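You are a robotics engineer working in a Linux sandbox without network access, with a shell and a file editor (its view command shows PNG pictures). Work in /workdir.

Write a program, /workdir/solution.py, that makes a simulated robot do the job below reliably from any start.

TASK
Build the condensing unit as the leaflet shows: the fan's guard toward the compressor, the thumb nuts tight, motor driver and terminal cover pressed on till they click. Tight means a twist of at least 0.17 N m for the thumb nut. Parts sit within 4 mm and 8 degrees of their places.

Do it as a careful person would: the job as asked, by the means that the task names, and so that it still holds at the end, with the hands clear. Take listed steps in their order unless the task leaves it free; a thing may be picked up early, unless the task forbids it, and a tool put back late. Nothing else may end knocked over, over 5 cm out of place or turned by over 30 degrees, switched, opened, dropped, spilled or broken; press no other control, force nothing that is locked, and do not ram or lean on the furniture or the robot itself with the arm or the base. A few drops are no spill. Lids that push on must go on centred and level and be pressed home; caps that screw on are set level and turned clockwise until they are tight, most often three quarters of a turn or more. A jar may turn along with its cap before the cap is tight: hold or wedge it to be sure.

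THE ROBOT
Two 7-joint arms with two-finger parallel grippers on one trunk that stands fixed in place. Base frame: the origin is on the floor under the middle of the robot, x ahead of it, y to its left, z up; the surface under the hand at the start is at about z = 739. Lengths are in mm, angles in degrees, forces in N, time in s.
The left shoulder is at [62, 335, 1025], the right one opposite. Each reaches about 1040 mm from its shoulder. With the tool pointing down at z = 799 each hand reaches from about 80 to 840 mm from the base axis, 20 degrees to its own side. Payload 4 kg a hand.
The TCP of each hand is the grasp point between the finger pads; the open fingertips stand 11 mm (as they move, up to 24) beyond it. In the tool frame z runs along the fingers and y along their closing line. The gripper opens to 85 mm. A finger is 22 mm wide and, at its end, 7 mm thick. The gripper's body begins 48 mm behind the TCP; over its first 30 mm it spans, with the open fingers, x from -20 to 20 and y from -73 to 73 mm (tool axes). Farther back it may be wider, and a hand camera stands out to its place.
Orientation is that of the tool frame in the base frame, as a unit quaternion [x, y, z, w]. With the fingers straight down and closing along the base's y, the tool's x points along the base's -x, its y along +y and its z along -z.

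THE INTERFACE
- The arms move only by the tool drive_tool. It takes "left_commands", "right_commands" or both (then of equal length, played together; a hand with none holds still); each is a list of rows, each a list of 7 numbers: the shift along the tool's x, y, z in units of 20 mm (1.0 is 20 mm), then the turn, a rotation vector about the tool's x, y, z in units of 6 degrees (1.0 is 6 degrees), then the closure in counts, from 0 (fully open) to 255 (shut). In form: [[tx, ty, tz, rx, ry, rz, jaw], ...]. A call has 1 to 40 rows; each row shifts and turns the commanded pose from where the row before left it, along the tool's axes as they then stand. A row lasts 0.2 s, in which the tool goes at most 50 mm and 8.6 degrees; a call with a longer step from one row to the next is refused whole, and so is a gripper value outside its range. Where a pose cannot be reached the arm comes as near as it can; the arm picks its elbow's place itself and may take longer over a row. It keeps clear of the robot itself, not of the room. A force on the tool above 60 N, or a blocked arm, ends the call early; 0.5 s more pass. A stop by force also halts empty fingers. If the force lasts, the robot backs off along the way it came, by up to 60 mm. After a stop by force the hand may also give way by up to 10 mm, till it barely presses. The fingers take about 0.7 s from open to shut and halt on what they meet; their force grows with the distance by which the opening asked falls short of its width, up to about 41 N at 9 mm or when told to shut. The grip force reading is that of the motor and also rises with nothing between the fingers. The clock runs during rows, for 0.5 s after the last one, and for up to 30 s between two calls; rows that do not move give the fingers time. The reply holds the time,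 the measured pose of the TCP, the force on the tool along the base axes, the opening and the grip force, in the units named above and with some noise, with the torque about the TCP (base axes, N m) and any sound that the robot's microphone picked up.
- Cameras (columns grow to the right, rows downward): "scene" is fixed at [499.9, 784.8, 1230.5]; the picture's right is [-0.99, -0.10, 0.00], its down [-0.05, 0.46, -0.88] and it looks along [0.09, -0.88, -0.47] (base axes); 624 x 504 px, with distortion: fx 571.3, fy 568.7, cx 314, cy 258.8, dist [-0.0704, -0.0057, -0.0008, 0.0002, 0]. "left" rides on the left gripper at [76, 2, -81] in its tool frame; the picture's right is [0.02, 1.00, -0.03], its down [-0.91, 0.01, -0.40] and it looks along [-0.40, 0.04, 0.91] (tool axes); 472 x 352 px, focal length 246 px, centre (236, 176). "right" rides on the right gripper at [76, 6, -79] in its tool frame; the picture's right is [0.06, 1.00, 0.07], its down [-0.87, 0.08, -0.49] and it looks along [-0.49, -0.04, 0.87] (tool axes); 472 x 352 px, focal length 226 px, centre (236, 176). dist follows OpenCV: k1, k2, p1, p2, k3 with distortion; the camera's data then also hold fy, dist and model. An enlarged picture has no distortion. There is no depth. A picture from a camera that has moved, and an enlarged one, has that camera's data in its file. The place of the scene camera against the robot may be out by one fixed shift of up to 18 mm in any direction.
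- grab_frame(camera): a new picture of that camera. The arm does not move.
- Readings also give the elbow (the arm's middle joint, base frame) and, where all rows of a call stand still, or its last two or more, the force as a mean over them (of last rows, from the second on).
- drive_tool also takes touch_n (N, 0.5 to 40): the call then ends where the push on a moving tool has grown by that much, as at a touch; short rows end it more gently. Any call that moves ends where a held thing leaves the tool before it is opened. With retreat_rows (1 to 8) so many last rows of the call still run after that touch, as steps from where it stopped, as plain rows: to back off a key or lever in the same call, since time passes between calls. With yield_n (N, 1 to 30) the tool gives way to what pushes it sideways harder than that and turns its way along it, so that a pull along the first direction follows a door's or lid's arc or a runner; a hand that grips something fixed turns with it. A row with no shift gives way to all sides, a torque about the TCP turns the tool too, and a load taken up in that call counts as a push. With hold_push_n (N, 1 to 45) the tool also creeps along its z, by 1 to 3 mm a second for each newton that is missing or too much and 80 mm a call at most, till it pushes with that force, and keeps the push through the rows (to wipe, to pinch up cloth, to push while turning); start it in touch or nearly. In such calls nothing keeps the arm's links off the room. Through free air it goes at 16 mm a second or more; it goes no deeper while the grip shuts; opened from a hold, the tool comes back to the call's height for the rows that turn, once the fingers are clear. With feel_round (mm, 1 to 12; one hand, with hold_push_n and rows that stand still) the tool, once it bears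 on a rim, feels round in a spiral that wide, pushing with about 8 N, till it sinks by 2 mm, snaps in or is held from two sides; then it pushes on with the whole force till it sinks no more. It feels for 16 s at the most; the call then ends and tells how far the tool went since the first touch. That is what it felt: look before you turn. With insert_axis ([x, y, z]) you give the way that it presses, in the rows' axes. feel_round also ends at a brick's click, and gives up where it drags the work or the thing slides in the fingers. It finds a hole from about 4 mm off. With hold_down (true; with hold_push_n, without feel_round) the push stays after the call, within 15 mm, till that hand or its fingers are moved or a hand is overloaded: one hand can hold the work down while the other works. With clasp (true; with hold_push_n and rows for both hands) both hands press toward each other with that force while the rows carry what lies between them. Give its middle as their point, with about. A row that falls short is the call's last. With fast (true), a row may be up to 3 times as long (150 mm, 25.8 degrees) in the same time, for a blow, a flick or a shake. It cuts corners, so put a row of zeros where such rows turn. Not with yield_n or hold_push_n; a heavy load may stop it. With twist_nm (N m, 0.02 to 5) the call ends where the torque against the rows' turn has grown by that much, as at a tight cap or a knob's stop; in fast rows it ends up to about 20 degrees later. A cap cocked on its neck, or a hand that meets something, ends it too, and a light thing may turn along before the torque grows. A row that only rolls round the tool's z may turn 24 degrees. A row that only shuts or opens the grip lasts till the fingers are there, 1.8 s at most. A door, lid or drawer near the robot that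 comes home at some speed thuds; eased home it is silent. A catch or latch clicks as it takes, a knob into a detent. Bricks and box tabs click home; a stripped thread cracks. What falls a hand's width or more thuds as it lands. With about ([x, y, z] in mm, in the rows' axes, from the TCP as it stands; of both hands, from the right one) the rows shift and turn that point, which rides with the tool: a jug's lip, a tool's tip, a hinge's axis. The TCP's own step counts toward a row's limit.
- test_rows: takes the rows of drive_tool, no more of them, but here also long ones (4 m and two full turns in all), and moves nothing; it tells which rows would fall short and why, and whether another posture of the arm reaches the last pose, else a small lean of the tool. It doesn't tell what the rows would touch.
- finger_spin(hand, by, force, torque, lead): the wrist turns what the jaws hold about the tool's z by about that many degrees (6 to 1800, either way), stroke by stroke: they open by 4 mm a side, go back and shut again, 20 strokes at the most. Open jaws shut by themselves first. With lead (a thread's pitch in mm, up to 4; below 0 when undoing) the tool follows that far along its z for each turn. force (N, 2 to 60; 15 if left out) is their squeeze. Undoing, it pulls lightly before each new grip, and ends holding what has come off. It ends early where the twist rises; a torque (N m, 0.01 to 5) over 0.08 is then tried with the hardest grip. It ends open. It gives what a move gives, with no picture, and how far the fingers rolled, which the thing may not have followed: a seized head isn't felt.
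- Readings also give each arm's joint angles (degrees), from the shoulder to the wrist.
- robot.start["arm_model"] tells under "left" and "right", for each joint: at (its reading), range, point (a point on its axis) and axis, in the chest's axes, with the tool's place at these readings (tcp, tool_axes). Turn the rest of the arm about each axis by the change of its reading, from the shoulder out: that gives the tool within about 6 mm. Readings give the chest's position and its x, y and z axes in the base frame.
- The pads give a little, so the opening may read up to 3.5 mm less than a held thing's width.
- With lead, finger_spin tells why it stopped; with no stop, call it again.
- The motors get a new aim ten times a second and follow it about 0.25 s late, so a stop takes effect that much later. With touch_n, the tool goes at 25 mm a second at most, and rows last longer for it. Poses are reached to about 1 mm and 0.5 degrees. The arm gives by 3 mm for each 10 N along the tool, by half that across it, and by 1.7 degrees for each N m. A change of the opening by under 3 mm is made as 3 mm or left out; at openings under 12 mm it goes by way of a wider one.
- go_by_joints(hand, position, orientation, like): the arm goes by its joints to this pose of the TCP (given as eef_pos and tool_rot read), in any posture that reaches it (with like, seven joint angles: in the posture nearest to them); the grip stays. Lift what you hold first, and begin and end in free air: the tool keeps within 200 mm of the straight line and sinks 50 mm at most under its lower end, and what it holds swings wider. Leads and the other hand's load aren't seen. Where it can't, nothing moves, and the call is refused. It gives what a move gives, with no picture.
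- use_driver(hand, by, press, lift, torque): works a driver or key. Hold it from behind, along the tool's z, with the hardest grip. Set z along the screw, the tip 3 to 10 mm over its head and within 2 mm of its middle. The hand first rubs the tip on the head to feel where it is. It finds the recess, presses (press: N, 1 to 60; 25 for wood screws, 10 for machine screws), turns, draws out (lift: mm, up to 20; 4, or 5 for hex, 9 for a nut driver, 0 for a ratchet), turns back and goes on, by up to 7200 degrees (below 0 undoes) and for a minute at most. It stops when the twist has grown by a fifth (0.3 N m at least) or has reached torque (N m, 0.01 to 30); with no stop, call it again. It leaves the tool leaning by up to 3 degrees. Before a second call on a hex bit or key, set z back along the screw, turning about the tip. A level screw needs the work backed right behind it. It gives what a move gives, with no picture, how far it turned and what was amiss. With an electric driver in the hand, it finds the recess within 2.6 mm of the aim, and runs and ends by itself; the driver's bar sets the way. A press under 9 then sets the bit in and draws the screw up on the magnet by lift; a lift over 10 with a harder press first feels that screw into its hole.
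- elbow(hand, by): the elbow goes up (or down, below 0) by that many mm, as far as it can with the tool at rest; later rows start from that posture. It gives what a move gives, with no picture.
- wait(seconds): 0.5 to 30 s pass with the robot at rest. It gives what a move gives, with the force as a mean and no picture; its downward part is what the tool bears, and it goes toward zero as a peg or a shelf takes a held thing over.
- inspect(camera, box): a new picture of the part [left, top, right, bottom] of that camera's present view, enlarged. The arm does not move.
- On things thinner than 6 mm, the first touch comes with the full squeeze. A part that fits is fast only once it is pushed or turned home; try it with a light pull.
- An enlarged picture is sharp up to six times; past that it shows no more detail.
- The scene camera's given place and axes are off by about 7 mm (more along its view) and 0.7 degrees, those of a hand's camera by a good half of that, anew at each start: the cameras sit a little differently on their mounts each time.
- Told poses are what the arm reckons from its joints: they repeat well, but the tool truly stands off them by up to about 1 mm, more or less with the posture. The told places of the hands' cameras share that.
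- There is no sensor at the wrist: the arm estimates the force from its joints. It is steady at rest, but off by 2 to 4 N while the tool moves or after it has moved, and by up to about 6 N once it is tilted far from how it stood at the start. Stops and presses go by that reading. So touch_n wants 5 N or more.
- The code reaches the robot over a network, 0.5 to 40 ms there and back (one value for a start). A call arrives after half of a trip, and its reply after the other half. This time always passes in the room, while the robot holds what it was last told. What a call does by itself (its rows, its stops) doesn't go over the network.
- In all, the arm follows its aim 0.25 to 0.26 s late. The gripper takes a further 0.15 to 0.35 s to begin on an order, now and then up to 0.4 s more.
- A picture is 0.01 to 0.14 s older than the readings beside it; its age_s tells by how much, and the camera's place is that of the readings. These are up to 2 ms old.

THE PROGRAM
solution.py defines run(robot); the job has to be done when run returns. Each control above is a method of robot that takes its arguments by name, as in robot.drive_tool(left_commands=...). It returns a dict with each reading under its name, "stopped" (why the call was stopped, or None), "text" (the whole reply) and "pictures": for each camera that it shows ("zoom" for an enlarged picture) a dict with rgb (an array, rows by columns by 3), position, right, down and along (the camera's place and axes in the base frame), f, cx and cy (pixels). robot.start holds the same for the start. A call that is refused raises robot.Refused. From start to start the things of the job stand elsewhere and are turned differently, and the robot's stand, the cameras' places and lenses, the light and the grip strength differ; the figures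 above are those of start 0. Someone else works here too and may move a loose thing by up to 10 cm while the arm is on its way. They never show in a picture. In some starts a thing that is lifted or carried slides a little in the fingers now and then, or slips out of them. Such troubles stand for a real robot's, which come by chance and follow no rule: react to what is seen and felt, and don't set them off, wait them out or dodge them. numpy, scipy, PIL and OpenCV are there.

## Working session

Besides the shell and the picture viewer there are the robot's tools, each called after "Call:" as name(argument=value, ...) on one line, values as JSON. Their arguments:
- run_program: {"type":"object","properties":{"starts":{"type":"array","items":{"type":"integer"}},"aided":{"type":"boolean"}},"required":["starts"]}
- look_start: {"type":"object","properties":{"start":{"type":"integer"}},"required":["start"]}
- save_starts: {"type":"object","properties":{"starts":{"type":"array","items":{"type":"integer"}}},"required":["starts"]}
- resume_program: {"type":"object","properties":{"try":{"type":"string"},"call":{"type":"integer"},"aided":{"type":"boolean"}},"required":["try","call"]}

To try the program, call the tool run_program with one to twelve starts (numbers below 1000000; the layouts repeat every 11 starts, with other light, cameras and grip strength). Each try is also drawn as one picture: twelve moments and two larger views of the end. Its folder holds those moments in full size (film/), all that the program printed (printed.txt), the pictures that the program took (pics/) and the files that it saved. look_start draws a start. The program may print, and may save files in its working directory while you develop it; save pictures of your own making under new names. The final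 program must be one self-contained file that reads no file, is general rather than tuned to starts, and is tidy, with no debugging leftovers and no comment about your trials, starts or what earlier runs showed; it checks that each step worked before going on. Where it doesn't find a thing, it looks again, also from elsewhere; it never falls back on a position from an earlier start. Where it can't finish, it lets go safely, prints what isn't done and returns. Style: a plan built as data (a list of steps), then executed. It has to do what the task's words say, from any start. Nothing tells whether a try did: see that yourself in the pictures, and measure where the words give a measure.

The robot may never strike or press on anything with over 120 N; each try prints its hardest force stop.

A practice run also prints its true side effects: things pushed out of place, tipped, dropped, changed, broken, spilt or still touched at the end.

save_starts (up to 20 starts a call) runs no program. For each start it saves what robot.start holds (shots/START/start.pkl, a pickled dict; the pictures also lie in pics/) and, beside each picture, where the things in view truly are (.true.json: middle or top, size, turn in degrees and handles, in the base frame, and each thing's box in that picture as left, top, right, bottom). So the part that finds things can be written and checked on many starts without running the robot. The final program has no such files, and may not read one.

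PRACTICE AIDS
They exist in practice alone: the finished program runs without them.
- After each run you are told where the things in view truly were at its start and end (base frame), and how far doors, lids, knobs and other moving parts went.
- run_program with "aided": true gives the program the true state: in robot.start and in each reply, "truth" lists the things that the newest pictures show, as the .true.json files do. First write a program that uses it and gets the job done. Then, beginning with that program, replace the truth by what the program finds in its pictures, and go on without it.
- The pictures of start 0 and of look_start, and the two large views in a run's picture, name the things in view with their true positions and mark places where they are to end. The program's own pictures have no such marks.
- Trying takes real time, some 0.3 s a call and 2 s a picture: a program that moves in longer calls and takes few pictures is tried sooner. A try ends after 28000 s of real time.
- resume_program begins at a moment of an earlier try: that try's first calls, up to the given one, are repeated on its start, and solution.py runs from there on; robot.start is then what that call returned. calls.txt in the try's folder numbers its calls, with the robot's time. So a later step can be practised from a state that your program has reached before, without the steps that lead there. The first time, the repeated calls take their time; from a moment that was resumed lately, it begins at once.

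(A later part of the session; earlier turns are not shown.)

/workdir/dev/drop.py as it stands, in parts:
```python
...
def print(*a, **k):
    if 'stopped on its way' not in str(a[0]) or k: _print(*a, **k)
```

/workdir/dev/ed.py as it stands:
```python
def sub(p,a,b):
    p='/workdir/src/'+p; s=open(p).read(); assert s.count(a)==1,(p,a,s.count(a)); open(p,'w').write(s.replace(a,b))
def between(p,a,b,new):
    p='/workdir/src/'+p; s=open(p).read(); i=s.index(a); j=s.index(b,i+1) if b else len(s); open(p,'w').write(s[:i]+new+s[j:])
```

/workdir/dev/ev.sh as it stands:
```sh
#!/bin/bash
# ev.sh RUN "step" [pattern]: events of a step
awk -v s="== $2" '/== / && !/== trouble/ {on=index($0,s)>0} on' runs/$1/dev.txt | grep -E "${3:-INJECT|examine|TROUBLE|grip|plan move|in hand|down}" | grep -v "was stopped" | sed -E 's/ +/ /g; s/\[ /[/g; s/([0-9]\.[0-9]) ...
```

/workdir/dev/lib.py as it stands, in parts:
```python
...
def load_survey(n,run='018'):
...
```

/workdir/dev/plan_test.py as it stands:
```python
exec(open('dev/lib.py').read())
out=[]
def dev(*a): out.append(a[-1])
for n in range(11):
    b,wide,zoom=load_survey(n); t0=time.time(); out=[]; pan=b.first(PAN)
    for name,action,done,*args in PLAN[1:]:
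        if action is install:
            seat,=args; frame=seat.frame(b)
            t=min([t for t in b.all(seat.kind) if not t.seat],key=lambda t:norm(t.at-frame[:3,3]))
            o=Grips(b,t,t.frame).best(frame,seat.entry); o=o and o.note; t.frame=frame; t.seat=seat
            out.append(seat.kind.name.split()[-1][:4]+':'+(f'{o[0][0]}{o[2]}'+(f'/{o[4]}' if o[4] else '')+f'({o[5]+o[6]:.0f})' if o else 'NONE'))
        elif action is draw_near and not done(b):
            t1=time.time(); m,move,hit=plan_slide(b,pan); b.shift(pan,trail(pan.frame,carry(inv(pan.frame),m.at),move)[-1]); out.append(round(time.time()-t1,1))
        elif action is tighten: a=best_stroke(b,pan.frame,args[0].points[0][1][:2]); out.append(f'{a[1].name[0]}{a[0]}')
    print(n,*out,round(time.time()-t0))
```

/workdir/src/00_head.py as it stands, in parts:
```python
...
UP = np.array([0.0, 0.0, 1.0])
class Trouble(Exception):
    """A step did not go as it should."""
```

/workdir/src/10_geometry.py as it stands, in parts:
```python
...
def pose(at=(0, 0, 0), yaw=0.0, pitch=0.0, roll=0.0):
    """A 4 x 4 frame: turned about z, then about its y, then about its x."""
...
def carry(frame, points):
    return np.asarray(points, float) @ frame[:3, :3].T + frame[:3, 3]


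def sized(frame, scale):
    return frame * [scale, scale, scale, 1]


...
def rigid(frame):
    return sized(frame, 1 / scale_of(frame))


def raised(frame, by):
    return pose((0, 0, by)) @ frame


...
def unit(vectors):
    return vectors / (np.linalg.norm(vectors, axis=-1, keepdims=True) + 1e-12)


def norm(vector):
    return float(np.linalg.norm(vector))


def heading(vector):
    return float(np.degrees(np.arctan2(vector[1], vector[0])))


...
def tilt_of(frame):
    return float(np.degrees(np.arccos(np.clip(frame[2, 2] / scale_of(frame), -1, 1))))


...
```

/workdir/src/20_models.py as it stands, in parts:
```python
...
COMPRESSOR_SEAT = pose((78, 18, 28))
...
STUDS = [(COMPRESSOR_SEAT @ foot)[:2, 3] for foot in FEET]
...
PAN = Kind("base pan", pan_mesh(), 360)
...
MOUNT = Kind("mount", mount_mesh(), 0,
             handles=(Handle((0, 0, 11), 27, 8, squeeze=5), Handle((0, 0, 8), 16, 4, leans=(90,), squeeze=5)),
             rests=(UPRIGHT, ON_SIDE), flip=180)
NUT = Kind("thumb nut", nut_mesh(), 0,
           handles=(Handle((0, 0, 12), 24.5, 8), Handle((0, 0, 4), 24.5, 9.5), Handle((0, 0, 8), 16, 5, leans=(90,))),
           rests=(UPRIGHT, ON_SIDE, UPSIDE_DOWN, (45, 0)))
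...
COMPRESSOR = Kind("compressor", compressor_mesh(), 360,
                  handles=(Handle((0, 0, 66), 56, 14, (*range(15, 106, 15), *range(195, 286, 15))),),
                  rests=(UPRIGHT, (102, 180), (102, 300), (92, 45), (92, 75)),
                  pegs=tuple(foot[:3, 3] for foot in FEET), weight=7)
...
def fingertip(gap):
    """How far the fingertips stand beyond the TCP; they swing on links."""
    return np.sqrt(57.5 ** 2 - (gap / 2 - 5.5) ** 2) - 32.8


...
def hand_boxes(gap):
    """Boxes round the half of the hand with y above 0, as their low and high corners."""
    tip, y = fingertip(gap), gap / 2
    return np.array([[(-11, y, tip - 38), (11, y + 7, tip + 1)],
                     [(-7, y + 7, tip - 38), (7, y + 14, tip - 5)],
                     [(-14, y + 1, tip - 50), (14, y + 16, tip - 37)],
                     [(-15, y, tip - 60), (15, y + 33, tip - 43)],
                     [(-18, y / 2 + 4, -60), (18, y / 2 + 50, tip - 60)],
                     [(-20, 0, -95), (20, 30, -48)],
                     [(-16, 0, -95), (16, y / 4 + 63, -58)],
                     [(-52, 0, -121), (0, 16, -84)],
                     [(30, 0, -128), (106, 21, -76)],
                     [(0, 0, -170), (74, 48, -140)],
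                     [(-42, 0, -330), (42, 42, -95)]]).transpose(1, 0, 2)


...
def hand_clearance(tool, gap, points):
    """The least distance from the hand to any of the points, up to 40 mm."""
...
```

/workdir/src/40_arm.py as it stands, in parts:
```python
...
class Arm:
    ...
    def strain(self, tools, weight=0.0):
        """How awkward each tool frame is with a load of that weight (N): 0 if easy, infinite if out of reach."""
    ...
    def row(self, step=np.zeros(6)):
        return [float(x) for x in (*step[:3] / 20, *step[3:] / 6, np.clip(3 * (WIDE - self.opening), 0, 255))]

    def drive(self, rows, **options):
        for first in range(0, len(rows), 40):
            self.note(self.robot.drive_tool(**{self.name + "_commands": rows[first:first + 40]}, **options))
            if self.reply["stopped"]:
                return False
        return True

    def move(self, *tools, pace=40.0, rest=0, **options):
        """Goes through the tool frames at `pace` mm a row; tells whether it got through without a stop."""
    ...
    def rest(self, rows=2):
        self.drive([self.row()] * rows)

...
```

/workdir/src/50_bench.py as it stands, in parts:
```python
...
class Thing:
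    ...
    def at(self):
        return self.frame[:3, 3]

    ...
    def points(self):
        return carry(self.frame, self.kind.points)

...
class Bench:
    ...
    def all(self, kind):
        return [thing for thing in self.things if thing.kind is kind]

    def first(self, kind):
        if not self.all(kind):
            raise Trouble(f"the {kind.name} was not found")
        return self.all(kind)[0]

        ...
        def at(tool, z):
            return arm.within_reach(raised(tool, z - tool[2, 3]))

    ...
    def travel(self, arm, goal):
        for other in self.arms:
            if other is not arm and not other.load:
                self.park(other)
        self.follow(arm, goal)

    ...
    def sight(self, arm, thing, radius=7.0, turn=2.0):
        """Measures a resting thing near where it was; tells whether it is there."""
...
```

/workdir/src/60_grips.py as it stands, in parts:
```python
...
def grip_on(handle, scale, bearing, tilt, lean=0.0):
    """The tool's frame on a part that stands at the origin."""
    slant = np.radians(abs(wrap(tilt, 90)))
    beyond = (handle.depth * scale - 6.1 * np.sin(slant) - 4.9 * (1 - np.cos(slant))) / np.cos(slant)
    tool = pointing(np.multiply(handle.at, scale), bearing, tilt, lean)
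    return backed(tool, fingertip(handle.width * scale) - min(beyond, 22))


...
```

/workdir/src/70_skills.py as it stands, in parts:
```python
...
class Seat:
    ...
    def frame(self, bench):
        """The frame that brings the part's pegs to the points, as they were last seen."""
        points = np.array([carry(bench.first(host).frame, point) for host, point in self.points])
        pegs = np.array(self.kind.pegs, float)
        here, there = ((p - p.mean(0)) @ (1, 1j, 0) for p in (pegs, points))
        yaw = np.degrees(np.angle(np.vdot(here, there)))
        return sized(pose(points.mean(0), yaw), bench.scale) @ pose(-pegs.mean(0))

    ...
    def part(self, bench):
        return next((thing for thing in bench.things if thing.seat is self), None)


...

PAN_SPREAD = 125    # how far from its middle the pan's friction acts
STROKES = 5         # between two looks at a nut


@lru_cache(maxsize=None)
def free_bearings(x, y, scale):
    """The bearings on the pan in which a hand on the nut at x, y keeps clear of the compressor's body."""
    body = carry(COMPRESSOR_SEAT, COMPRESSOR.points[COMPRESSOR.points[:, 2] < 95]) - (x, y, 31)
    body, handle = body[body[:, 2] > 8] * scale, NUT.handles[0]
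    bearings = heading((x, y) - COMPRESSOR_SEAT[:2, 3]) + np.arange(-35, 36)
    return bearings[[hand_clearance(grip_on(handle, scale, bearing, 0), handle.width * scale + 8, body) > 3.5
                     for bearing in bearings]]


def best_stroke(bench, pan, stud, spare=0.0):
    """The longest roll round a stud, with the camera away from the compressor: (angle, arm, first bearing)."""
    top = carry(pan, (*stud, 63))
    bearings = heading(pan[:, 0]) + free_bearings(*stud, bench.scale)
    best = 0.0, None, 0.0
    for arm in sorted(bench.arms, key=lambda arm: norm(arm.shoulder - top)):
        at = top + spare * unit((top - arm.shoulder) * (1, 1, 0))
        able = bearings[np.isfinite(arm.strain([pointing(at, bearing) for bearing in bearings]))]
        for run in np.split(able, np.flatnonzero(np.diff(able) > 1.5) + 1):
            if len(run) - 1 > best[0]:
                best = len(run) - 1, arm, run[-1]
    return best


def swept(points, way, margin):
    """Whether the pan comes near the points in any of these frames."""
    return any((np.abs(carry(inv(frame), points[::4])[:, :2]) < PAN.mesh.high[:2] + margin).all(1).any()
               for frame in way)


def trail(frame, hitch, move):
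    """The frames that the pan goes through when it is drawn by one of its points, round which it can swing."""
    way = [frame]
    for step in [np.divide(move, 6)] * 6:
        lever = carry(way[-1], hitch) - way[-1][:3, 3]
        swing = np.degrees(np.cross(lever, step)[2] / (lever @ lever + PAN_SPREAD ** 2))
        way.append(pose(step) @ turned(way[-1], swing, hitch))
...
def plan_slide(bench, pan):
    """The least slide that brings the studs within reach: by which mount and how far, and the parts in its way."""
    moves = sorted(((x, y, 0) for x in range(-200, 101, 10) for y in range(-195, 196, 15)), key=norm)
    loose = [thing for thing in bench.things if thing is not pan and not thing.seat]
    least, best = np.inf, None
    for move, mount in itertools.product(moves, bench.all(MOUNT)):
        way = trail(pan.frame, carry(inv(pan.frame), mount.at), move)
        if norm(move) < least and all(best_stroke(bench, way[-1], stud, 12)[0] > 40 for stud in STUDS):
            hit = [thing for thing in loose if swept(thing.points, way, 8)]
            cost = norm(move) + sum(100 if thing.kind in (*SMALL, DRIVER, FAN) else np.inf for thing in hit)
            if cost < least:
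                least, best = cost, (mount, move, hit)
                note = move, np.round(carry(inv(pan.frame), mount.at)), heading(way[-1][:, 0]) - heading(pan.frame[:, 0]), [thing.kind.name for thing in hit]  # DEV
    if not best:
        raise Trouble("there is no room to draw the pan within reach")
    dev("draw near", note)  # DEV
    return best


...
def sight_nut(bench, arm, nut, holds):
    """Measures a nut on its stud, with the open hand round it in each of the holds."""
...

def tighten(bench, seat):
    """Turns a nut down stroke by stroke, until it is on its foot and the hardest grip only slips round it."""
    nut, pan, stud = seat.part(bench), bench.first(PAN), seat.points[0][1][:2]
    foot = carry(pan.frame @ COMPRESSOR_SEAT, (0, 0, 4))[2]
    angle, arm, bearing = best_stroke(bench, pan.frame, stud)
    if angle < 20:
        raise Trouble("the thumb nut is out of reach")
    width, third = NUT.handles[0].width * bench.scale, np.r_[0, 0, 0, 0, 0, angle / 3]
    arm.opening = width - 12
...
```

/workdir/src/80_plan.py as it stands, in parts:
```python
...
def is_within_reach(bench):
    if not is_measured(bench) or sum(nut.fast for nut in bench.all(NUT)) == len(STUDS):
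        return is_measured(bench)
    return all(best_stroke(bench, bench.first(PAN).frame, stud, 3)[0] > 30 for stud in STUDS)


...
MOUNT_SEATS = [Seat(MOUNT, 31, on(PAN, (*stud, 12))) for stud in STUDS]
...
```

```bash
cd /workdir && python3 - <<'E'
exec(open('dev/ed.py').read())
sub('20_models.py','[(-52, 0, -121), (0, 16, -84)]','[(-53, 0, -122), (0, 18, -84)]')
between('70_skills.py','PAN_SPREAD =','def swept(','''PAN_SPREAD = 125    # how far from its middle the pan's friction acts
STROKES = 5         # between two looks at a nut


def longest_run(holds, good):
    """The longest unbroken row of good holds."""
    numbers = np.flatnonzero(good)
    return holds[max(np.split(numbers, np.flatnonzero(np.diff(numbers) > 1) + 1), key=len)]


@lru_cache(maxsize=None)
def free_stroke(x, y, scale):
    """Tool frames on the nut at x, y of the pan, a degree apart, in which the hand keeps clear of the compressor.

    Where the compressor's port is in the way, the hand takes the nut higher up and leans away from it.
    """
    body = carry(COMPRESSOR_SEAT, COMPRESSOR.points) - (x, y, 32)
    body, handle = body[body[:, 2] > 8] * scale, NUT.handles[0]
    for rise, tilt in ((1, 0), (4.5, 0), (4.5, 2), (4.5, 4), (4.5, 6), (4.5, 8)):
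        middle = raised(grip_on(handle, scale, heading((x, y) - COMPRESSOR_SEAT[:2, 3]), -tilt), rise)
        holds = middle @ [pose(yaw=roll) for roll in range(-35, 36)]
        holds = longest_run(holds, [hand_clearance(hold, handle.width * scale + 8, body) > 3.5 for hold in holds])
        if len(holds) > 45:
            break
    return holds


def best_stroke(bench, pan, stud, spare=0.0):
    """The arm that can roll farthest round a stud, and its tool frames on a nut at the origin."""
    holds, place = pose(yaw=heading(pan[:, 0])) @ free_stroke(*stud, bench.scale), carry(pan, (*stud, 35))
    strokes = []
    for arm in sorted(bench.arms, key=lambda arm: norm(arm.shoulder - place)):
        tools = pose(place + spare * unit((place - arm.shoulder) * (1, 1, 0))) @ holds
        strokes.append((arm, longest_run(holds, np.isfinite(arm.strain(tools)))))
    return max(strokes, key=lambda stroke: len(stroke[1]))


def can_turn_nuts(bench, pan, angle, spare):
    """Whether strokes of that angle can be made round each stud, with so much reach to spare."""
    return all(len(best_stroke(bench, pan, stud, spare)[1]) > angle for stud in STUDS)


''')
sub('70_skills.py','all(best_stroke(bench, way[-1], stud, 12)[0] > 40 for stud in STUDS)','can_turn_nuts(bench, way[-1], 40, 12)')
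sub('80_plan.py','all(best_stroke(bench, bench.first(PAN).frame, stud, 3)[0] > 30 for stud in STUDS)','can_turn_nuts(bench, bench.first(PAN).frame, 30, 3)')
between('70_skills.py','def tighten(',None,'''def turn_nut(arm, width, angle):
    """Clockwise strokes with the hardest grip; tells whether they all ran through."""
    third = np.r_[0, 0, 0, 0, 0, angle / 3]
    arm.opening = width - 12
    rows = [arm.row(), *[arm.row(third)] * 3]
    arm.opening = width + 8
    rows += [arm.row(), *[arm.row(-third)] * 3]
    return arm.drive((rows * STROKES)[:-3], twist_nm=1.2)


def tighten(bench, seat):
    """Turns a nut down stroke by stroke, until it is on its foot and the hardest grip only slips round it."""
    nut, pan = seat.part(bench), bench.first(PAN)
    foot = carry(pan.frame @ COMPRESSOR_SEAT, (0, 0, 4))[2]
    arm, holds = best_stroke(bench, pan.frame, seat.points[0][1][:2])
    if len(holds) < 20:
        raise Trouble("the thumb nut is out of reach")
    width = NUT.handles[0].width * bench.scale
    arm.opening = width + 8
    bench.travel(arm, pose(nut.at + 30 * UP) @ holds[-1])
    if not bench.sight(arm, nut):
        raise Trouble("the thumb nut is not on its stud")
    turns, heights = 0.0, {}
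    while turns < 25 and len(holds) > 12:
        sight_nut(bench, arm, nut, holds[[-1, 0]])
        heights[turns] = nut.at[2] - foot
        earlier = [height for then, height in heights.items() if then < turns - 2.5]
        dev("  tighten", arm.name, len(holds) - 1, heights[turns])  # DEV
        if earlier and earlier[-1] - 1 < heights[turns] < 1.5:
            nut.fast = True
            arm.move(raised(arm.tool, 30), pace=15)
            return
        arm.move(pose(nut.at) @ holds[0])
        if turn_nut(arm, width, len(holds) - 1):
            turns += STROKES * (len(holds) - 1) / 360
        else:
            arm.rest()
            holds = holds[1:-7]
    raise Trouble("the thumb nut does not come tight")
''')
E
sed -i "s/out.append(f'{a\[1\].name\[0\]}{a\[0\]}')/out.append(f'{a[0].name[0]}{len(a[1])}')/" dev/plan_test.py
cat > /tmp/t.py <<'E'
exec(open('/workdir/dev/lib.py').read())
for s in (.92,.97,1,1.02,1.04,1.06,1.08):
    print(s,[(len(h),round(180-tilt_of(h[0])),round(h[0][2,3]-fingertip(24.5*s),1),round(heading(h[0][:,0])-heading(h[-1][:,0]))) for h in (free_stroke(*st,s) for st in STUDS)])
out=[]
def dev(*a): out.append(a[-1])
for n in range(11):
    b,wide,zoom=load_survey(n); pan=b.first(PAN); out=[]
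    for s in (1.0,1.08):
        b.scale=s
        for t in b.things: t.frame=sized(rigid(t.frame),s)
        for seat,t in zip(MOUNT_SEATS,b.all(MOUNT)): t.frame=seat.frame(b); t.seat=seat
        try:
            if not is_within_reach(b): plan_slide(b,pan)
            else: out.append('-')
        except Trouble as e: out.append(str(e))
    print(n,pan.at,*out)
E
python3 /tmp/t.py | sed -E 's/np.float64|array//g'
```

```text
0.92 [(51, 0, (4.7), 50), (50, 0, (4.7), 49), (69, 0, (4.7), 68)]
0.97 [(52, 0, (4.9), 51), (52, 0, (4.9), 51), (71, 0, (4.9), 70)]
1 [(53, 0, (8.5), 52), (53, 0, (5.0), 52), (71, 0, (5.0), 70)]
1.02 [(53, 0, (8.6), 52), (53, 0, (5.1), 52), (71, 0, (8.6), 70)]
1.04 [(55, 2, (8.9), 54), (52, 0, (5.2), 51), (71, 0, (8.7), 70)]
1.06 [(58, 4, (9.1), 57), (53, 0, (5.2), 52), (71, 0, (8.7), 70)]
1.08 [(60, 6, (9.4), 59), (53, 0, (5.3), 52), (71, 0, (5.3), 70)]
0 [ 742. -101.  739.] ((-80, 0, 0), ([47., 72., 12.]), -7.503609893431559, []) ((-120, 0, 0), ([ 47., -36.,  12.]), -17.99570197713753, ['fan'])
1 [766. 165. 734.] ((-60, 30, 0), ([47., 72., 12.]), -10.568431276485526, []) ((-110, 15, 0), ([47., 72., 12.]), -22.809832207664996, [])
2 [764. -47. 735.] ((-200, 60, 0), ([140.,  18.,  12.]), -44.780974021274076, []) ((-180, 30, 0), ([47., 72., 12.]), -14.208135408969852, ['fan', 'thumb nut'])
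3 [684. 140. 746.] ((-40, 0, 0), ([47., 72., 12.]), -3.5491254346205636, []) ((-130, 0, 0), ([140.,  18.,  12.]), -28.664431429488445, ['thumb nut'])
4 [752.  13. 737.] ((-120, 0, 0), ([ 47., -36.,  12.]), -17.261357602961482, ['thumb nut']) ((-170, -15, 0), ([47., 72., 12.]), -22.02202339812429, ['thumb nut'])
5 [738. -18. 744.] ((-90, 0, 0), ([47., 72., 12.]), -13.12727788162374, []) there is no room to draw the pan within reach
6 [720. -90. 741.] ((-30, -15, 0), ([47., 72., 12.]), -6.90053087226174, []) ((-80, 60, 0), ([ 47., -36.,  12.]), -17.147433164212615, [])
7 [730. 138. 745.] ((-80, 0, 0), ([47., 72., 12.]), -8.3804237759595, []) ((-140, -45, 0), ([47., 72., 12.]), -25.743750423097566, [])
8 [728.  14. 733.] ((-90, 0, 0), ([47., 72., 12.]), -12.857168703612018, []) ((-130, 60, 0), ([ 47., -36.,  12.]), -23.38639861772802, ['thumb nut'])
9 [523. 436. 738.] - -
10 [ 740. -165.  740.] ((-10, -15, 0), ([47., 72., 12.]), -3.179068990485092, []) ((-50, 15, 0), ([ 47., -36.,  12.]), -5.391530766276887, [])
```

```bash
cd /workdir && python3 - <<'E'
exec(open('dev/ed.py').read())
sub('20_models.py','[(-53, 0, -122), (0, 18, -84)]','[(-52, 0, -122), (0, 16, -84)]')
sub('70_skills.py','''STROKES = 5         # between two looks at a nut
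''','''BOUT = 240          # how far a nut is turned between two looks at it
''')
between('70_skills.py','def free_stroke(','def best_stroke(','''def free_stroke(x, y, scale):
    """Tool frames on the nut at x, y of the pan, a degree apart, in which the hand keeps clear of the compressor."""
    body = carry(COMPRESSOR_SEAT, COMPRESSOR.points) - (x, y, 32)
    body, handle = body[body[:, 2] > 8] * scale, NUT.handles[0]
    bearings = heading((x, y) - COMPRESSOR_SEAT[:2, 3]) - np.arange(-40, 41)
    holds = np.array([raised(grip_on(handle, scale, bearing, 0), 2) for bearing in bearings])
    return longest_run(holds, [hand_clearance(hold, handle.width * scale + 8, body) > 3.5 for hold in holds])[:71]


''')
sub('70_skills.py','''def can_turn_nuts(bench, pan, angle, spare):
    """Whether strokes of that angle can be made round each stud, with so much reach to spare."""
    return all(len(best_stroke(bench, pan, stud, spare)[1]) > angle for stud in STUDS)
''','''def can_turn_nuts(bench, pan, angle, spare):
    """Whether each stud's free stroke, or that angle of it, can be made with so much reach to spare."""
    return all(len(best_stroke(bench, pan, stud, spare)[1]) >= min(len(free_stroke(*stud, bench.scale)), angle)
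               for stud in STUDS)
''')
sub('70_skills.py','''    """Clockwise strokes with the hardest grip; tells whether they all ran through."""''','''    """A bout of clockwise strokes with the hardest grip; tells whether they all ran through."""''')
sub('70_skills.py','(rows * STROKES)[:-3]','(rows * int(np.ceil(BOUT / angle)))[:-3]')
between('70_skills.py','    turns, heights = 0.0, {}',None,'''    heights = []
    while len(heights) < 30 and len(holds) > 9:
        sight_nut(bench, arm, nut, holds[[-1, 0]])
        heights.append(nut.at[2] - foot)
        dev("  tighten", arm.name, len(holds) - 1, heights[-1])  # DEV
        if len(heights) > 4 and heights[-5] - 1 < heights[-1] < 1.5:
            nut.fast = True
            arm.move(raised(arm.tool, 30), pace=15)
            return
        arm.move(pose(nut.at) @ holds[0])
        if not turn_nut(arm, width, len(holds) - 1):    # the hand met something, so it goes on with shorter strokes
            heights.pop()
            holds = holds[1:-len(holds) // 4]
            arm.rest()
    raise Trouble("the thumb nut does not come tight")
''')
sub('70_skills.py','if len(holds) < 20:','if len(holds) < 10:')
E
python3 /tmp/t.py | sed -E 's/np.float64|array//g'
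```

```text
0.92 [(51, 0, (5.7), 50), (51, 0, (5.7), 50), (71, 0, (5.7), 70)]
0.97 [(52, 0, (5.9), 51), (52, 0, (5.9), 51), (71, 0, (5.9), 70)]
1 [(54, 0, (6.0), 53), (54, 0, (6.0), 53), (71, 0, (6.0), 70)]
1.02 [(17, 0, (6.1), 16), (55, 0, (6.1), 54), (71, 0, (6.1), 70)]
1.04 [(16, 0, (6.2), 15), (55, 0, (6.2), 54), (71, 0, (6.2), 70)]
1.06 [(18, 0, (6.2), 17), (56, 0, (6.2), 55), (71, 0, (6.2), 70)]
1.08 [(18, 0, (6.3), 17), (57, 0, (6.3), 56), (71, 0, (6.3), 70)]
0 [ 742. -101.  739.] ((-70, -30, 0), ([ 47., -36.,  12.]), -7.889649817943948, []) ((-80, -15, 0), ([ 47., -36.,  12.]), -11.006317781634323, ['fan'])
1 [766. 165. 734.] ((-60, 30, 0), ([47., 72., 12.]), -10.568431276485526, []) ((-70, 15, 0), ([47., 72., 12.]), -13.956018753594591, [])
2 [764. -47. 735.] ((-200, 60, 0), ([140.,  18.,  12.]), -44.780974021274076, []) ((-140, 30, 0), ([47., 72., 12.]), -8.83382926850146, ['fan', 'thumb nut'])
3 [684. 140. 746.] ((-40, 0, 0), ([47., 72., 12.]), -3.5491254346205636, []) ((-80, 0, 0), ([140.,  18.,  12.]), -17.558645896973815, ['thumb nut'])
4 [752.  13. 737.] ((-120, 0, 0), ([ 47., -36.,  12.]), -17.261357602961482, ['thumb nut']) ((-130, 15, 0), ([ 47., -36.,  12.]), -20.80072378844261, ['thumb nut'])
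5 [738. -18. 744.] ((-90, 0, 0), ([47., 72., 12.]), -13.12727788162374, []) there is no room to draw the pan within reach
6 [720. -90. 741.] ((-30, -15, 0), ([47., 72., 12.]), -6.90053087226174, []) ((-50, 45, 0), ([ 47., -36.,  12.]), -12.019645163648235, [])
7 [730. 138. 745.] ((-80, 0, 0), ([47., 72., 12.]), -8.3804237759595, []) ((-100, 0, 0), ([ 47., -36.,  12.]), -14.728347031950463, [])
8 [728.  14. 733.] ((-90, 0, 0), ([47., 72., 12.]), -12.857168703612018, []) ((-100, 45, 0), ([ 47., -36.,  12.]), -18.231424612230185, ['thumb nut'])
9 [523. 436. 738.] - -
10 [ 740. -165.  740.] ((-10, -15, 0), ([47., 72., 12.]), -3.179068990485092, []) ((-20, 0, 0), ([47., 72., 12.]), -4.034202833410916, [])
```

```bash
cd /workdir && W=190 dev/ev.sh 033_start210 "set the compressor" "==|INJECT|examine|TROUBLE|grip|plan move|in hand|down|sight comp|heavy|short"; grep stopped runs/033_start210/log.txt | sed -E 's/ +/ /g' | awk '$1<300' | cut -c1-330 | sed -E 's/\[-?[0-9.]+(, -?[0-9.]+){6}\]//'
```

```text
[131] == set the compressor 256
[131] grip compressor ('right', 0, -54, -54, 0.0, 9.0, 9.7)
[135] sight compressor [870.6 -95.3 733.7] -61.8 moved [0.3 -0.9 -1.7 -0. 0. 0.1] support 0.84
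[138] gripped -0.4 41.1 [-0.0 0.3 -0.3 0.0 -0.1 -0.0] [-0.6 -0.1 -2. ]
[140] in hand compressor [0.0 0.5 0.1 0.0 -0.2 -0.0] support 0.7 [-0.1 0.4 0.6 -0.3 0.4 -0.2] 0.84
[143] short [14.1 -221.4 35.5 140.2 0.1 102.7]
[144] == trouble 285
[149] down [0.4 0.6 1.5] [-0.5 0.2 -3.3]
[150] down [0.1 0.4 1.2] [-0.4 0. 4.9]
[169] examine compressor [807.7 -73.4 792.4] -> compressor [809.6 -72.4 792.4] tilt 0.0 bottom 0.0 support 0.82
[171] == set the compressor 421
[171] grip compressor ('left', 0, -54, -54, 0.0, 6.8, 3.7)
[174] sight compressor [799.5 -60.0 734.0] -56.5 moved [-0.4 -1.5 -1.4 -0. -0. 0.0] support 0.84
[177] gripped 0.0 41.0 [0.0 0.2 0.5 0.1 0.1 -0.0] [-0.4 3. 2.2]
[179] in hand compressor [-0.3 -0.0 0.1 0.2 -0.2 -0.0] support 0.8 [-0.6 0.0 0.5 0.4 -0.0 -0.0] 0.83
[181] == trouble 439
[198] examine compressor [747.6 33.4 856.1] -> compressor [765.6 37.6 855.3] tilt 0.0 bottom 62.9 support 0.0
[214] examine compressor [819.3 10.8 792.4] -> compressor [816.1 8.4 792.4] tilt 0.0 bottom 0.0 support 0.82
[214] == set the compressor 625
[214] grip compressor ('left', 0, -42, -42, 0.0, 15.8, 7.1)
[216] sight compressor [800.5 3.1 734.4] 18.9 moved [-1. 0.0 -1.1 -0. 0. -0.0] support 0.85
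[219] gripped -0.4 41.3 [0.6 -0.0 0.2 0.0 -0.1 -0.0] [1.5 1.3 2. ]
[220] heavy 3.58
[222] in hand compressor [-0.3 -0.3 0.0 0.2 -0.0 -0.3] support 0.8 [-0.4 -0.3 0.2 0.3 0.2 -0.2] 0.82
[225] short [-23.9 -95.7 49.9 78.8 0.6 88.1]
[226] == trouble 664
[229] short [204.8 -5.9 -223.6 -111.7 -0.4 -127.9]
[232] down [-0.3 -0.1 0.0] [0.6 0.8 -2.1]
[236] short [25.9 205.9 199.3 4.6 -34.4 -137.4]
[237] == set the compressor 680
[237] grip compressor ('left', 0, 36, 36, 0.0, 7.9, 3.3)
[238] short [-47.3 20.3 -71.0 2.7 -22.4 -153.6]
[240] sight compressor [799.6 -59.5 734.3] -59.8 moved [-0.5 -0.0 -1.2 -0. 0. 0.1] support 0.86
[243] gripped -11.9 0.0 [-34.5 20.2 -132.9 2.7 -22.5 -153.4] [-2.9 1. 1.5]
[245] TROUBLE the fingers did not get hold of the compressor
[245] == trouble 687
[247] short [50.7 188.1 137.4 4.6 -34.4 -137.4]
[248] == set the compressor 689
[248] grip compressor ('left', 0, 36, 36, 0.0, 7.9, 3.3)
[250] short [-28.0 9.2 -137.6 2.7 -22.6 -153.3]
[252] sight compressor [799.1 -59.3 734.5 ] -59.8 moved [-0.4 -0.3 0.1 -0. 0. -0.0] support 0.84
[255] gripped -11.9 0.1 [-15.8 9.1 -198.4 2.7 -22.5 -153.4] [-1.7 2.4 1.3]
[257] TROUBLE the fingers did not get hold of the compressor
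[257] == trouble 696
[259] short [66.8 170.9 89.0 4.6 -34.4 -137.3]
[260] == set the compressor 699
[260] grip compressor ('left', 0, 36, 36, 0.0, 7.9, 3.3)
[262] short [-13.4 0.4 -183.4 3.4 -22.5 -153.5]
[264] sight compressor [799.0 -59.3 734.5 ] -59.8 moved [-0.0 -0.1 0. -0. 0. 0.0] support 0.86
[267] gripped -11.9 0.0 [-1.9 0.6 -244.1 3.4 -22.5 -153.5] [-0.8 2.2 0.8]
[269] TROUBLE the fingers did not get hold of the compressor
[269] == trouble 706
[271] short [78.0 162.7 57.5 5.4 -34.2 -137.8]
[274] short [103.6 493.2 -12.5 -29.4 -23.8 -96.9]
[287] examine compressor [806.8 -72.7 791.4] -> compressor [809.0 -73.1 792.4] tilt 0.0 bottom 0.0 support 0.83
[289] == set the compressor 804
[289] grip compressor ('left', 0, 36, 36, 0.0, 8.0, 3.4)
[291] sight compressor [800.7 -60.5 735.5] -59.8 moved [0.4 -0.8 -0. -0. -0. 0.0] support 0.81
[294] gripped -0.4 41.5 [0.2 0.1 -0.2 -0.2 0.1 0.1] [-1.3 0.5 2.9]
[296] in hand compressor [0.1 0.1 0.0 -0.2 0.3 0.0] support 0.8 [-0.0 0.1 0.1 -0.2 0.4 0.0] 0.8
[299] in hand compressor [0.2 0.0 0.0 0.0 0.1 -0.0] support 0.8 [-0.0 0.0 0.4 -0.0 0.1 -0.0] 0.83
[302] down [0.6 -0.4 0.0] [-2.4 2.5 -1.5]
[305] sight compressor [669.7 116.8 763.5 ] -136.2 moved [-0.3 0.6 -0. 0. -0. 0.0] support 0.75
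181 drive_tool {'left_commands': 40} 453.6 [728.1, 25.9, 869.4] [-0.6, 1.1, -0.4] [-0.13, 0.0, -0.06] 44.0 0.0  ['stopped in row 13 (left hand): the held thing left the tool; the commanded pose is now the measured one']
```

```bash
cd /workdir && awk '($1>=139 && $1<=148) || ($1>=220 && $1<=239) || ($1>=270 && $1<=276)' runs/033_start210/log.txt | grep -v inspect | sed -E "s/ +/ /g; s/drive_tool //; s/_commands//" | python3 -c "
import sys,re
for l in sys.stdin:
    p=re.findall(r'\[[^\[\]]*\]',l); print(l[:l.index('}')+1][:30],l[l.index('}')+1:].split()[0],p[0],p[3] if len(p)>3 else '',l[l.rindex('] [')+1:].strip()[:260])"
```

```text
139 {'right': 5} 316.0 [865.5, -100.3, 829.7] [0.5, 65.0, -10.7, 63.8, -72.2, 24.4, -76.8] []
141 {'right': 5} 318.1 [865.6, -99.9, 830.9] [0.6, 64.9, -10.6, 63.7, -72.1, 24.5, -77.1] []
142 {'right': 40} 323.9 [538.6, -61.2, 852.0] [7.1, 83.3, -42.2, 20.7, 1.2, 117.4, -53.6] ['right hand out of reach, approached as far as the arm can: row 24 (row 24: joint 6 at its end (1 is at the shoulder); short by 5.0 mm and 3.0 degrees)']
143 {'right': 25} 324.6 [538.0, -61.4, 851.8] [7.5, 83.4, -42.0, 20.2, 1.3, 117.9, -53.3] ['right hand out of reach, approached as far as the arm can: row 1 (row 1: joint 6 at its end (1 is at the shoulder); short by 7.0 mm and 4.0 degrees)']
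144 {'right': 23} 325.4 [537.0, -60.9, 852.0] [7.8, 82.6, -37.6, 21.1, -2.4, 117.4, -51.6] ['right hand out of reach, approached as far as the arm can: row 1 (row 1: joint 6 at its end (1 is at the shoulder); short by 10.0 mm and 8.0 degrees)']
145 {'right': 2} 326.3 [537.1, -60.9, 852.2] [7.8, 82.6, -37.7, 21.1, -2.4, 117.4, -51.7] []
146 {'right': 5} 327.8 [537.1, -60.9, 852.1] [7.8, 82.6, -37.7, 21.1, -2.3, 117.4, -51.7] []
147 {'right': 26} 333.5 [795.0, -64.7, 842.5] [-12.4, 65.3, -42.1, 79.5, -40.0, 2.6, -89.1] []
148 {'right': 1} 334.5 [794.9, -65.0, 842.5] [-11.9, 64.8, -41.4, 79.6, -40.5, 2.4, -89.7] []
220 {'left': 5} 632.0 [791.0, 2.8, 809.6] [38.0, 78.5, -1.5, 23.8, 44.2, 70.3, 95.6] []
221 {'left': 5} 633.5 [772.9, 9.0, 830.2] [38.6, 70.9, -0.6, 37.9, 45.5, 64.8, 89.5] []
223 {'left': 5} 635.5 [772.3, 10.0, 869.6] [38.4, 68.2, -1.2, 36.6, 44.7, 67.8, 92.5] []
224 {'left': 40} 640.5 [582.7, 155.3, 870.1] [34.6, 74.8, 31.5, 23.2, -3.5, 117.4, 42.5] ['left hand out of reach, approached as far as the arm can: row 20 (row 20: joint 6 at its end (1 is at the shoulder); short by 7.0 mm and 5.0 degrees)']
225 {'left': 10} 641.2 [582.2, 153.3, 869.8] [33.8, 74.5, 26.4, 22.9, 0.3, 117.5, 40.6] ['left hand out of reach, approached as far as the arm can: row 1 (row 1: joint 6 at its end (1 is at the shoulder); short by 10.0 mm and 4.0 degrees)']
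226 {'left': 17} 641.9 [581.4, 153.9, 869.0] [33.4, 74.7, 26.3, 22.5, -0.2, 118.0, 39.8] ['left hand out of reach, approached as far as the arm can: row 1 (row 1: joint 6 at its end (1 is at the shoulder); short by 8.0 mm and 7.0 degrees)']
227 {'left': 2} 642.8 [581.4, 153.9, 869.1] [33.4, 74.7, 26.3, 22.5, -0.2, 118.0, 39.8] []
228 {'left': 5} 644.4 [581.4, 153.9, 869.1] [33.4, 74.7, 26.3, 22.5, -0.2, 118.0, 39.8] []
229 {'left': 35} 645.2 [578.2, 154.0, 870.5] [31.4, 73.7, 17.0, 23.1, 6.1, 118.1, 34.8] ['left hand out of reach, approached as far as the arm can: row 1 (row 1: joint 6 at its end (1 is at the shoulder); short by 5.0 mm and 4.0 degrees)']
230 {'left': 23} 650.6 [796.0, -55.1, 843.1] [1.4, 72.4, -57.7, 59.5, 65.2, 31.5, 169.1] []
231 {'left': 1} 651.3 [795.8, -55.4, 843.5] [1.4, 72.4, -57.7, 59.5, 65.2, 31.5, 169.1] []
232 {'left': 10, 'touch_n': 7} 653.8 [795.4, -55.6, 806.0] [2.0, 74.9, -55.2, 59.8, 66.7, 28.2, 167.7] []
233 {'left': 2} 655.1 [795.2, -55.0, 804.6] [2.0, 74.8, -54.8, 60.1, 67.0, 27.9, 167.2] []
234 {'left': 7} 657.0 [773.8, -33.9, 863.4] [-1.8, 67.6, -56.4, 67.2, 65.1, 29.8, 165.5] []
235 {'left': 40} 659.3 [693.9, -23.1, 894.6] [-7.9, 84.3, -102.0, 71.2, 91.4, 69.2, 175.6] ['left hand out of reach, approached as far as the arm can: row 8 (row 8: joint 7 at its end (1 is at the shoulder); short by 16.0 mm and 3.0 degrees)']
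236 {'left': 10} 660.0 [693.1, -22.0, 894.4] [-7.5, 85.3, -103.9, 71.4, 93.4, 71.0, 175.4] ['left hand out of reach, approached as far as the arm can: row 1 (row 1: joint 7 at its end (1 is at the shoulder); short by 7.0 mm and 4.0 degrees)']
237 {'left': 20} 660.7 [693.3, -21.9, 894.2] [-7.5, 85.3, -103.9, 71.4, 93.4, 71.0, 175.4] ['left hand out of reach, approached as far as the arm can: row 1 (row 1: joint 7 at its end (1 is at the shoulder); short by 16.0 mm and 8.0 degrees)']
238 {'left': 39} 662.1 [693.3, -21.9, 894.3] [-7.5, 85.3, -103.9, 71.4, 93.4, 71.0, 175.4] ['left hand out of reach, approached as far as the arm can: row 4 (row 4: joint 7 at its end (1 is at the shoulder); short by 17.0 mm and 5.0 degrees)']
239 {'left': 21} 662.8 [693.3, -21.9, 894.3] [-7.5, 85.3, -103.9, 71.4, 93.4, 71.0, 175.4] ['left hand out of reach, approached as far as the arm can: row 1 (row 1: joint 7 at its end (1 is at the shoulder); short by 5.0 mm and 8.0 degrees)']
270 {'left': 40} 697.2 [657.1, 29.9, 1038.4] [-8.6, 78.9, -123.5, 71.0, 93.6, 91.9, 174.9] ['left hand out of reach, approached as far as the arm can: row 4 (row 4: joint 7 at its end (1 is at the shoulder); short by 19.0 mm and 4.0 degrees)']
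271 {'left': 1} 697.9 [657.4, 30.2, 1038.2] [-8.6, 78.9, -123.4, 71.0, 93.6, 91.9, 174.9] []
272 {'left': 20} 698.6 [657.4, 30.2, 1038.3] [-8.6, 78.9, -123.4, 71.0, 93.6, 91.9, 174.9] ['left hand out of reach, approached as far as the arm can: row 1 (row 1: joint 7 at its end (1 is at the shoulder); short by 11.0 mm and 8.0 degrees)']
274 {'left': 39} 700.1 [656.1, 31.9, 1037.1] [-8.3, 79.8, -125.1, 71.3, 94.8, 93.3, 175.4] ['left hand out of reach, approached as far as the arm can: row 4 (row 4: joint 7 at its end (1 is at the shoulder); short by 16.0 mm and 3.0 degrees)']
275 {'left': 15} 700.8 [655.2, 33.8, 1037.4] [-8.6, 79.8, -125.1, 71.6, 94.6, 93.3, 175.3] ['left hand out of reach, approached as far as the arm can: row 1 (row 1: joint 7 at its end (1 is at the shoulder); short by 37.0 mm and 8.0 degrees)']
276 go_by_joints {'hand': 'lef 710.2 [390.0, 460.0, 1024.6] [390.0, 460.3, 1024.7] []
```

```bash
cd /workdir && for r in runs/023* runs/03[0-3]*; do n=$(grep -c "out of reach" $r/log.txt); [ $n != 0 ] && echo $r $n; done; grep -h "out of reach" runs/023*/log.txt runs/03[0-2]*/log.txt runs/033_start20*/log.txt runs/033_start212/log.txt | sed -E "s/^([0-9]+) drive_tool (\{[^}]*\}).*out of reach, approached as far as the arm can:/\1 \2/" | cut -c1-200 | head -20; echo; cat runs/03[23]*/log.txt | grep -v inspect | grep -o "\['.*" | sed -E 's/[0-9.]+/N/g; s/left|right/X/g' | cut -c1-170 | sort | uniq -c | sort -rn | head -30; grep -h "short" runs/032*/dev.txt runs/033_start20*/dev.txt runs/033_start212/dev.txt
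```

```text
runs/023_start1 1
runs/023_start2 4
runs/023_start3 9
runs/023_start9 3
runs/030_start11 2
runs/031_start11 1
runs/033_start204 4
runs/033_start205 33
runs/033_start206 3
runs/033_start207 4
runs/033_start210 33
runs/033_start212 3
876 {'left_commands': 11} row 10 (row 10: joint 4, 6 at its end (1 is at the shoulder); short by 18.0 mm and 0.0 degrees)']
339 {'right_commands': 40} row 40 (row 40: joint 6 at its end (1 is at the shoulder); short by 11.0 mm and 0.0 degrees)']
341 {'right_commands': 3} row 1 (row 1: joint 6 at its end (1 is at the shoulder); short by 10.0 mm and 0.0 degrees)']
830 {'left_commands': 34} row 32 (row 32: joint 6 at its end (1 is at the shoulder); short by 17.0 mm and 0.0 degrees)']
831 {'left_commands': 3} row 1 (row 1: joint 6 at its end (1 is at the shoulder); short by 16.0 mm and 0.0 degrees)']
981 {'left_commands': 10} row 4 (row 4: joint 4 at its end (1 is at the shoulder); short by 1.0 mm and 8.0 degrees)']
982 {'left_commands': 14, 'touch_n': 7} row 1 (row 1: joint 4 at its end (1 is at the shoulder); short by 3.0 mm and 4.0 degrees)']
983 {'left_commands': 14, 'touch_n': 10} row 1 (row 1: joint 4 at its end (1 is at the shoulder); short by 3.0 mm and 3.0 degrees)']
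985 {'left_commands': 7} row 2 (row 2: joint 4 at its end (1 is at the shoulder); short by 13.0 mm and 0.0 degrees)']
1031 {'left_commands': 34} row 32 (row 32: joint 6 at its end (1 is at the shoulder); short by 18.0 mm and 0.0 degrees)']
1032 {'left_commands': 3} row 1 (row 1: joint 6 at its end (1 is at the shoulder); short by 15.0 mm and 1.0 degrees)']
1043 {'left_commands': 28} row 26 (row 26: joint 4 at its end (1 is at the shoulder); short by 7.0 mm and 0.0 degrees)']
1044 {'left_commands': 3} row 1 (row 1: joint 4 at its end (1 is at the shoulder); short by 5.0 mm and 0.0 degrees)']
1051 {'left_commands': 7} row 4 (row 4: joint 4 at its end (1 is at the shoulder); short by 12.0 mm and 0.0 degrees)']
202 {'left_commands': 7} row 5 (row 5: joint 6 at its end (1 is at the shoulder); short by 6.0 mm and 0.0 degrees)']
778 {'right_commands': 31} row 24 (row 24: joint 6 at its end (1 is at the shoulder); short by 5.0 mm and 0.0 degrees)']
779 {'right_commands': 4} row 1 (row 1: joint 6 at its end (1 is at the shoulder); short by 21.0 mm and 1.0 degrees)']
381 {'right_commands': 40} row 35 (row 35: joint 4 at its end (1 is at the shoulder); short by 6.0 mm and 2.0 degrees)']
382 {'right_commands': 4} row 1 (row 1: joint 4 at its end (1 is at the shoulder); short by 9.0 mm and 4.0 degrees)']
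389 {'left_commands': 7} row 5 (row 5: joint 4 at its end (1 is at the shoulder); short by 15.0 mm and 0.0 degrees)']

     76 ['X hand out of reach, approached as far as the arm can: row N (row N: joint N at its end (N is at the shoulder); short by N mm and N degrees)']
     24 ['taken']
     22 ['heard: snap', "stopped in row N (X hand): the force on the tool changed by as much as was asked; the commanded pose now lies on the row's line, as far along as the tool
     14 ['stopped in row N (X hand): the torque grew by the amount asked; the commanded pose is now the measured one']
      7 ['stopped in row N (X hand): the held thing X the tool; the commanded pose is now the measured one']
      4 ['X hand out of reach, approached as far as the arm can: row N (row N: joint N, N at its end (N is at the shoulder); short by N mm and N degrees)']
[17] short [ 3.33  0.79  2.4  -0.27  0.19  0.55]
[636] short [104.63 145.84  35.55 109.48   0.3   96.14]
[652] short [-15.7  -23.55   2.     0.37  -3.21   8.13]
[142] short [  36.84 -144.43  -23.   -125.7    -0.12  -91.74]
[152] short [-36.86 -31.39   7.    -0.47  -4.   -14.37]
[164] short [ -89.34 -149.94    2.13  101.21    1.59  111.97]
[201] short [ -47.36  152.29  -88.8   -93.35    5.17 -132.37]
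[524] short [ 1.36 -9.25  0.73 -0.12 -0.1  -0.04]
[46] short [ 1.35 -0.38  4.    0.23 -0.04  0.04]
[490] short [-12.3    3.78   7.47   0.16   0.2    0.04]
[500] short [ -8.03   4.28 -38.91  -0.13 -23.49  -0.24]
[414] short [ 164.75   47.11 -118.26  -83.63   -0.07  -95.56]
[418] short [  36.8   -24.49  -41.54  -86.66    1.12 -103.97]
```

```bash
cd /workdir && W=170 dev/ev.sh 033_start204 "set the fan" "==|examine|TROUBLE|grip|plan move|in hand|down|sight|heavy|short|guard" | head -75
```

```text
[429] == set the fan 1407
[429] grip fan ('left', 0, 18, 18, 0.0, 1.1, 1.1)
[433] sight fan [774.9 130.4 741.9] -99.0 moved [-0.5 -0.9 0. 0. -0. 0.1] support 0.97
[436] gripped 0.2 42.2 [0.0 -0.0 0.0 -0.1 -0.1 0.2] [0.3 0.6 4.1]
[438] in hand fan [2.0 0.6 0.0 0.2 -0.4 0.9] support 0.2 slid [-3.1 -1.6 21.8 3.5 -0.1 1.3 ] 0.95
[440] in hand fan [0.3 -0.1 0. -0.0 0.1 0.0] support 0.9 [0.3 -0.1 0.2 0.0 -0.0 0.0] 0.95
[441] sight base pan [703.4 -95.1 741.9] -108.7 moved [-0.3 0.4 0. 0. -0. 0.0] support 0.76
[443] down stopped in row 5 (left hand): the force on the tool changed [0.2 0.0 17.3] [-0.2 -0.6 2.9]
[444] down stopped in row 5 (left hand): the force on the tool changed [0.4 0.2 17.2] [-0.5 -1.1 3.4]
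[446] in hand fan [-0.4 0.2 0. -0.0 0.0 -0.1] support 0.9 [-0.5 0.2 0. 0.9 0.2 0.1 ] 0.89
[447] sight base pan [703.2 -95.2 741.9] -108.7 moved [0.1 -0.1 0. 0. -0. 0.0] support 0.77
[449] down stopped in row 5 (left hand): the force on the tool changed [-0.1 -0.2 17.2] [1.6 -1.4 3.7]
[450] down stopped in row 4 (left hand): the force on the tool changed [-0.1 -0.2 17.2] [2.1 -1. 3.2]
[452] in hand fan [0.0 0.0 0.0 -0.0 -0.2 0.1] support 0.9 [-0.0 0.0 0.4 -2.6 -0.7 -0.7] 0.94
[453] sight base pan [703.2 -95.3 741.9] -108.8 moved [0.1 -0.0 0. 0. -0. -0.0] support 0.73
[455] down stopped in row 4 (left hand): the force on the tool changed [-0.2 0.0 17.7] [-1. -2.2 2.9]
[456] down stopped in row 4 (left hand): the force on the tool changed [-0.7 -0.0 17.6] [-1. -1. 2.5]
[458] in hand fan [-0.0 0.0 0.0 -0.0 0.2 -0.1] support 0.9 [-0.1 0.0 0.4 -2.5 -0.1 -0.9] 0.96
[459] sight base pan [703.1 -95.4 741.9] -108.7 moved [0.1 -0.0 0. 0. -0. 0.0] support 0.79
[461] down stopped in row 6 (left hand): the force on the tool changed [0.3 0.0 17.0] [3. -1.8 2.5]
[462] down stopped in row 4 (left hand): the force on the tool changed [0.5 0.2 17.4] [0.6 -0.6 2.1]
[464] in hand fan [0.1 -0.3 -0.0 -0.0 -0.4 0.0] support 0.9 [0.1 -0.2 -0.1 1.0 -0.3 0.3] 0.92
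[465] sight base pan [703.3 -95.1 741.9] -108.8 moved [-0.3 0.1 0. 0. -0. -0.0] support 0.79
[467] down stopped in row 5 (left hand): the force on the tool changed [0.3 -0.1 17.1] [1.7 -0.4 2.4]
[468] down stopped in row 5 (left hand): the force on the tool changed [0.5 -0.1 16.9] [-0.1 -1. 3.6]
[470] in hand fan [0.1 0.0 0. -0.0 -0.1 0.0] support 0.9 [0.1 0.0 0.1 0.1 -0.4 0.1 ] 0.94
[471] sight base pan [703.4 -95.3 741.9] -108.8 moved [0.1 0.1 0. 0. -0. -0.0] support 0.8
[473] down stopped in row 5 (left hand): the force on the tool changed [0.1 0.8 17.1] [1.3 -1.9 3.7]
[474] down stopped in row 4 (left hand): the force on the tool changed [0.2 0.5 17.0] [1. -0.8 3.3]
[476] in hand fan [-0.2 -0.1 -0.0 -0.0 -0.0 -0.0] support 0.9 [-0.1 -0.1 -0.2 1.2 0.1 0.3] 0.89
[477] sight base pan [703.1 -95.2 741.9] -108.8 moved [0.0 -0.2 0. 0. -0. 0.0] support 0.78
[479] down stopped in row 5 (left hand): the force on the tool changed [0.2 0.7 17.6] [0.4 -0.8 2.9]
[480] down stopped in row 4 (left hand): the force on the tool changed [-0.5 0.6 16.9] [0.5 0. 2.9]
[482] in hand fan [-0.0 0.5 0.0 -0.0 -0.1 -0.0] support 0.9 [0.5 0.5 0.0 0.5 -0.6 0.1] 0.86
[483] sight base pan [703.1 -95.5 741.9] -108.8 moved [0.2 0.0 0. 0. -0. -0.0] support 0.75
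[485] down stopped in row 5 (left hand): the force on the tool changed [-0.3 -0.2 17.1] [0.1 -0.6 3.6]
[486] down stopped in row 5 (left hand): the force on the tool changed [0.2 -0.3 17.1] [-0.7 -1. 3.9]
[488] in hand fan [0.3 -0.3 0.0 -0.0 -0.2 0.1] support 0.9 [0.2 -0.2 0.1 0.4 -0.5 0.2] 0.94
[489] sight base pan [703.3 -95.3 741.9] -108.8 moved [-0.1 0.1 0. 0. -0. -0.0] support 0.77
[491] down stopped in row 5 (left hand): the force on the tool changed [0.2 -0.1 17.9] [3.3 -0.1 2.7]
[492] down stopped in row 5 (left hand): the force on the tool changed [0.3 -0.4 17.8] [2.3 0.2 0.9]
[494] in hand fan [-0.3 0.1 -0.0 -0.1 -0.3 -0.0] support 0.9 [-0.2 0.1 -0.4 0.3 -0.0 0.0] 0.95
[495] sight base pan [703.3 -95.5 741.9] -108.7 moved [0.1 0.0 0. 0. -0. 0.0] support 0.75
[497] down stopped in row 6 (left hand): the force on the tool changed [0.2 0.3 17.2] [2. -1.1 0.6]
[498] down stopped in row 5 (left hand): the force on the tool changed [0.7 0.2 16.9] [1.7 -1.5 0.8]
[499] TROUBLE the fan does not go into its seat
[499] == trouble 1555
[503] down [0.4 -0.5 1.2] [0.9 -0.3 3.3]
[509] sight base pan [702.9 -95.7 741.9] -108.8 moved [0.2 -0.3 0. -0. 0. -0.0] support 0.76
[515] examine fan [520. -320. 788.0] -> fan [516.2 -322.8 788.0] tilt 0.0 bottom 0.0 support 0.97
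[519] guard [0.3 0.0]
[519] == set the fan 1612
[519] grip fan ('left', 0, 24, 24, 0.0, 1.5, 1.5)
[523] sight fan [516.1 -322.8 741.9] -150.1 moved [0.1 0. -0. 0. 0. 0.0] support 0.97
[526] gripped 0.2 41.9 [-0.0 -0.6 0.1 0.1 0.1 0.1] [-1. -3.7 0. ]
[528] in hand fan [0.4 -1.0 0.0 -0.3 -0.2 -0.1] support 0.9 [0.4 0.0 1.1 -3.3 0.7 -1.2] 0.95
[530] in hand fan [0.1 0.1 0.0 0.1 0.2 0.0] support 0.9 [0.1 0.1 0.5 0.1 0.6 0.0] 0.93
[531] sight base pan [703.1 -95.5 741.9] -108.8 moved [-0.2 0.1 0. 0. -0. 0.0] support 0.77
[533] down stopped in row 5 (left hand): the force on the tool changed [-0.0 0.1 15.7] [1.4 -2.4 2.3]
[534] down [0.0 -0.2 0.4] [0.2 -0.6 5.5]
[537] sight fan [746.8 -30.7 753.9] -108.9 moved [-0.2 0.4 -0. 0. 0. -0.1] support 0.97
```

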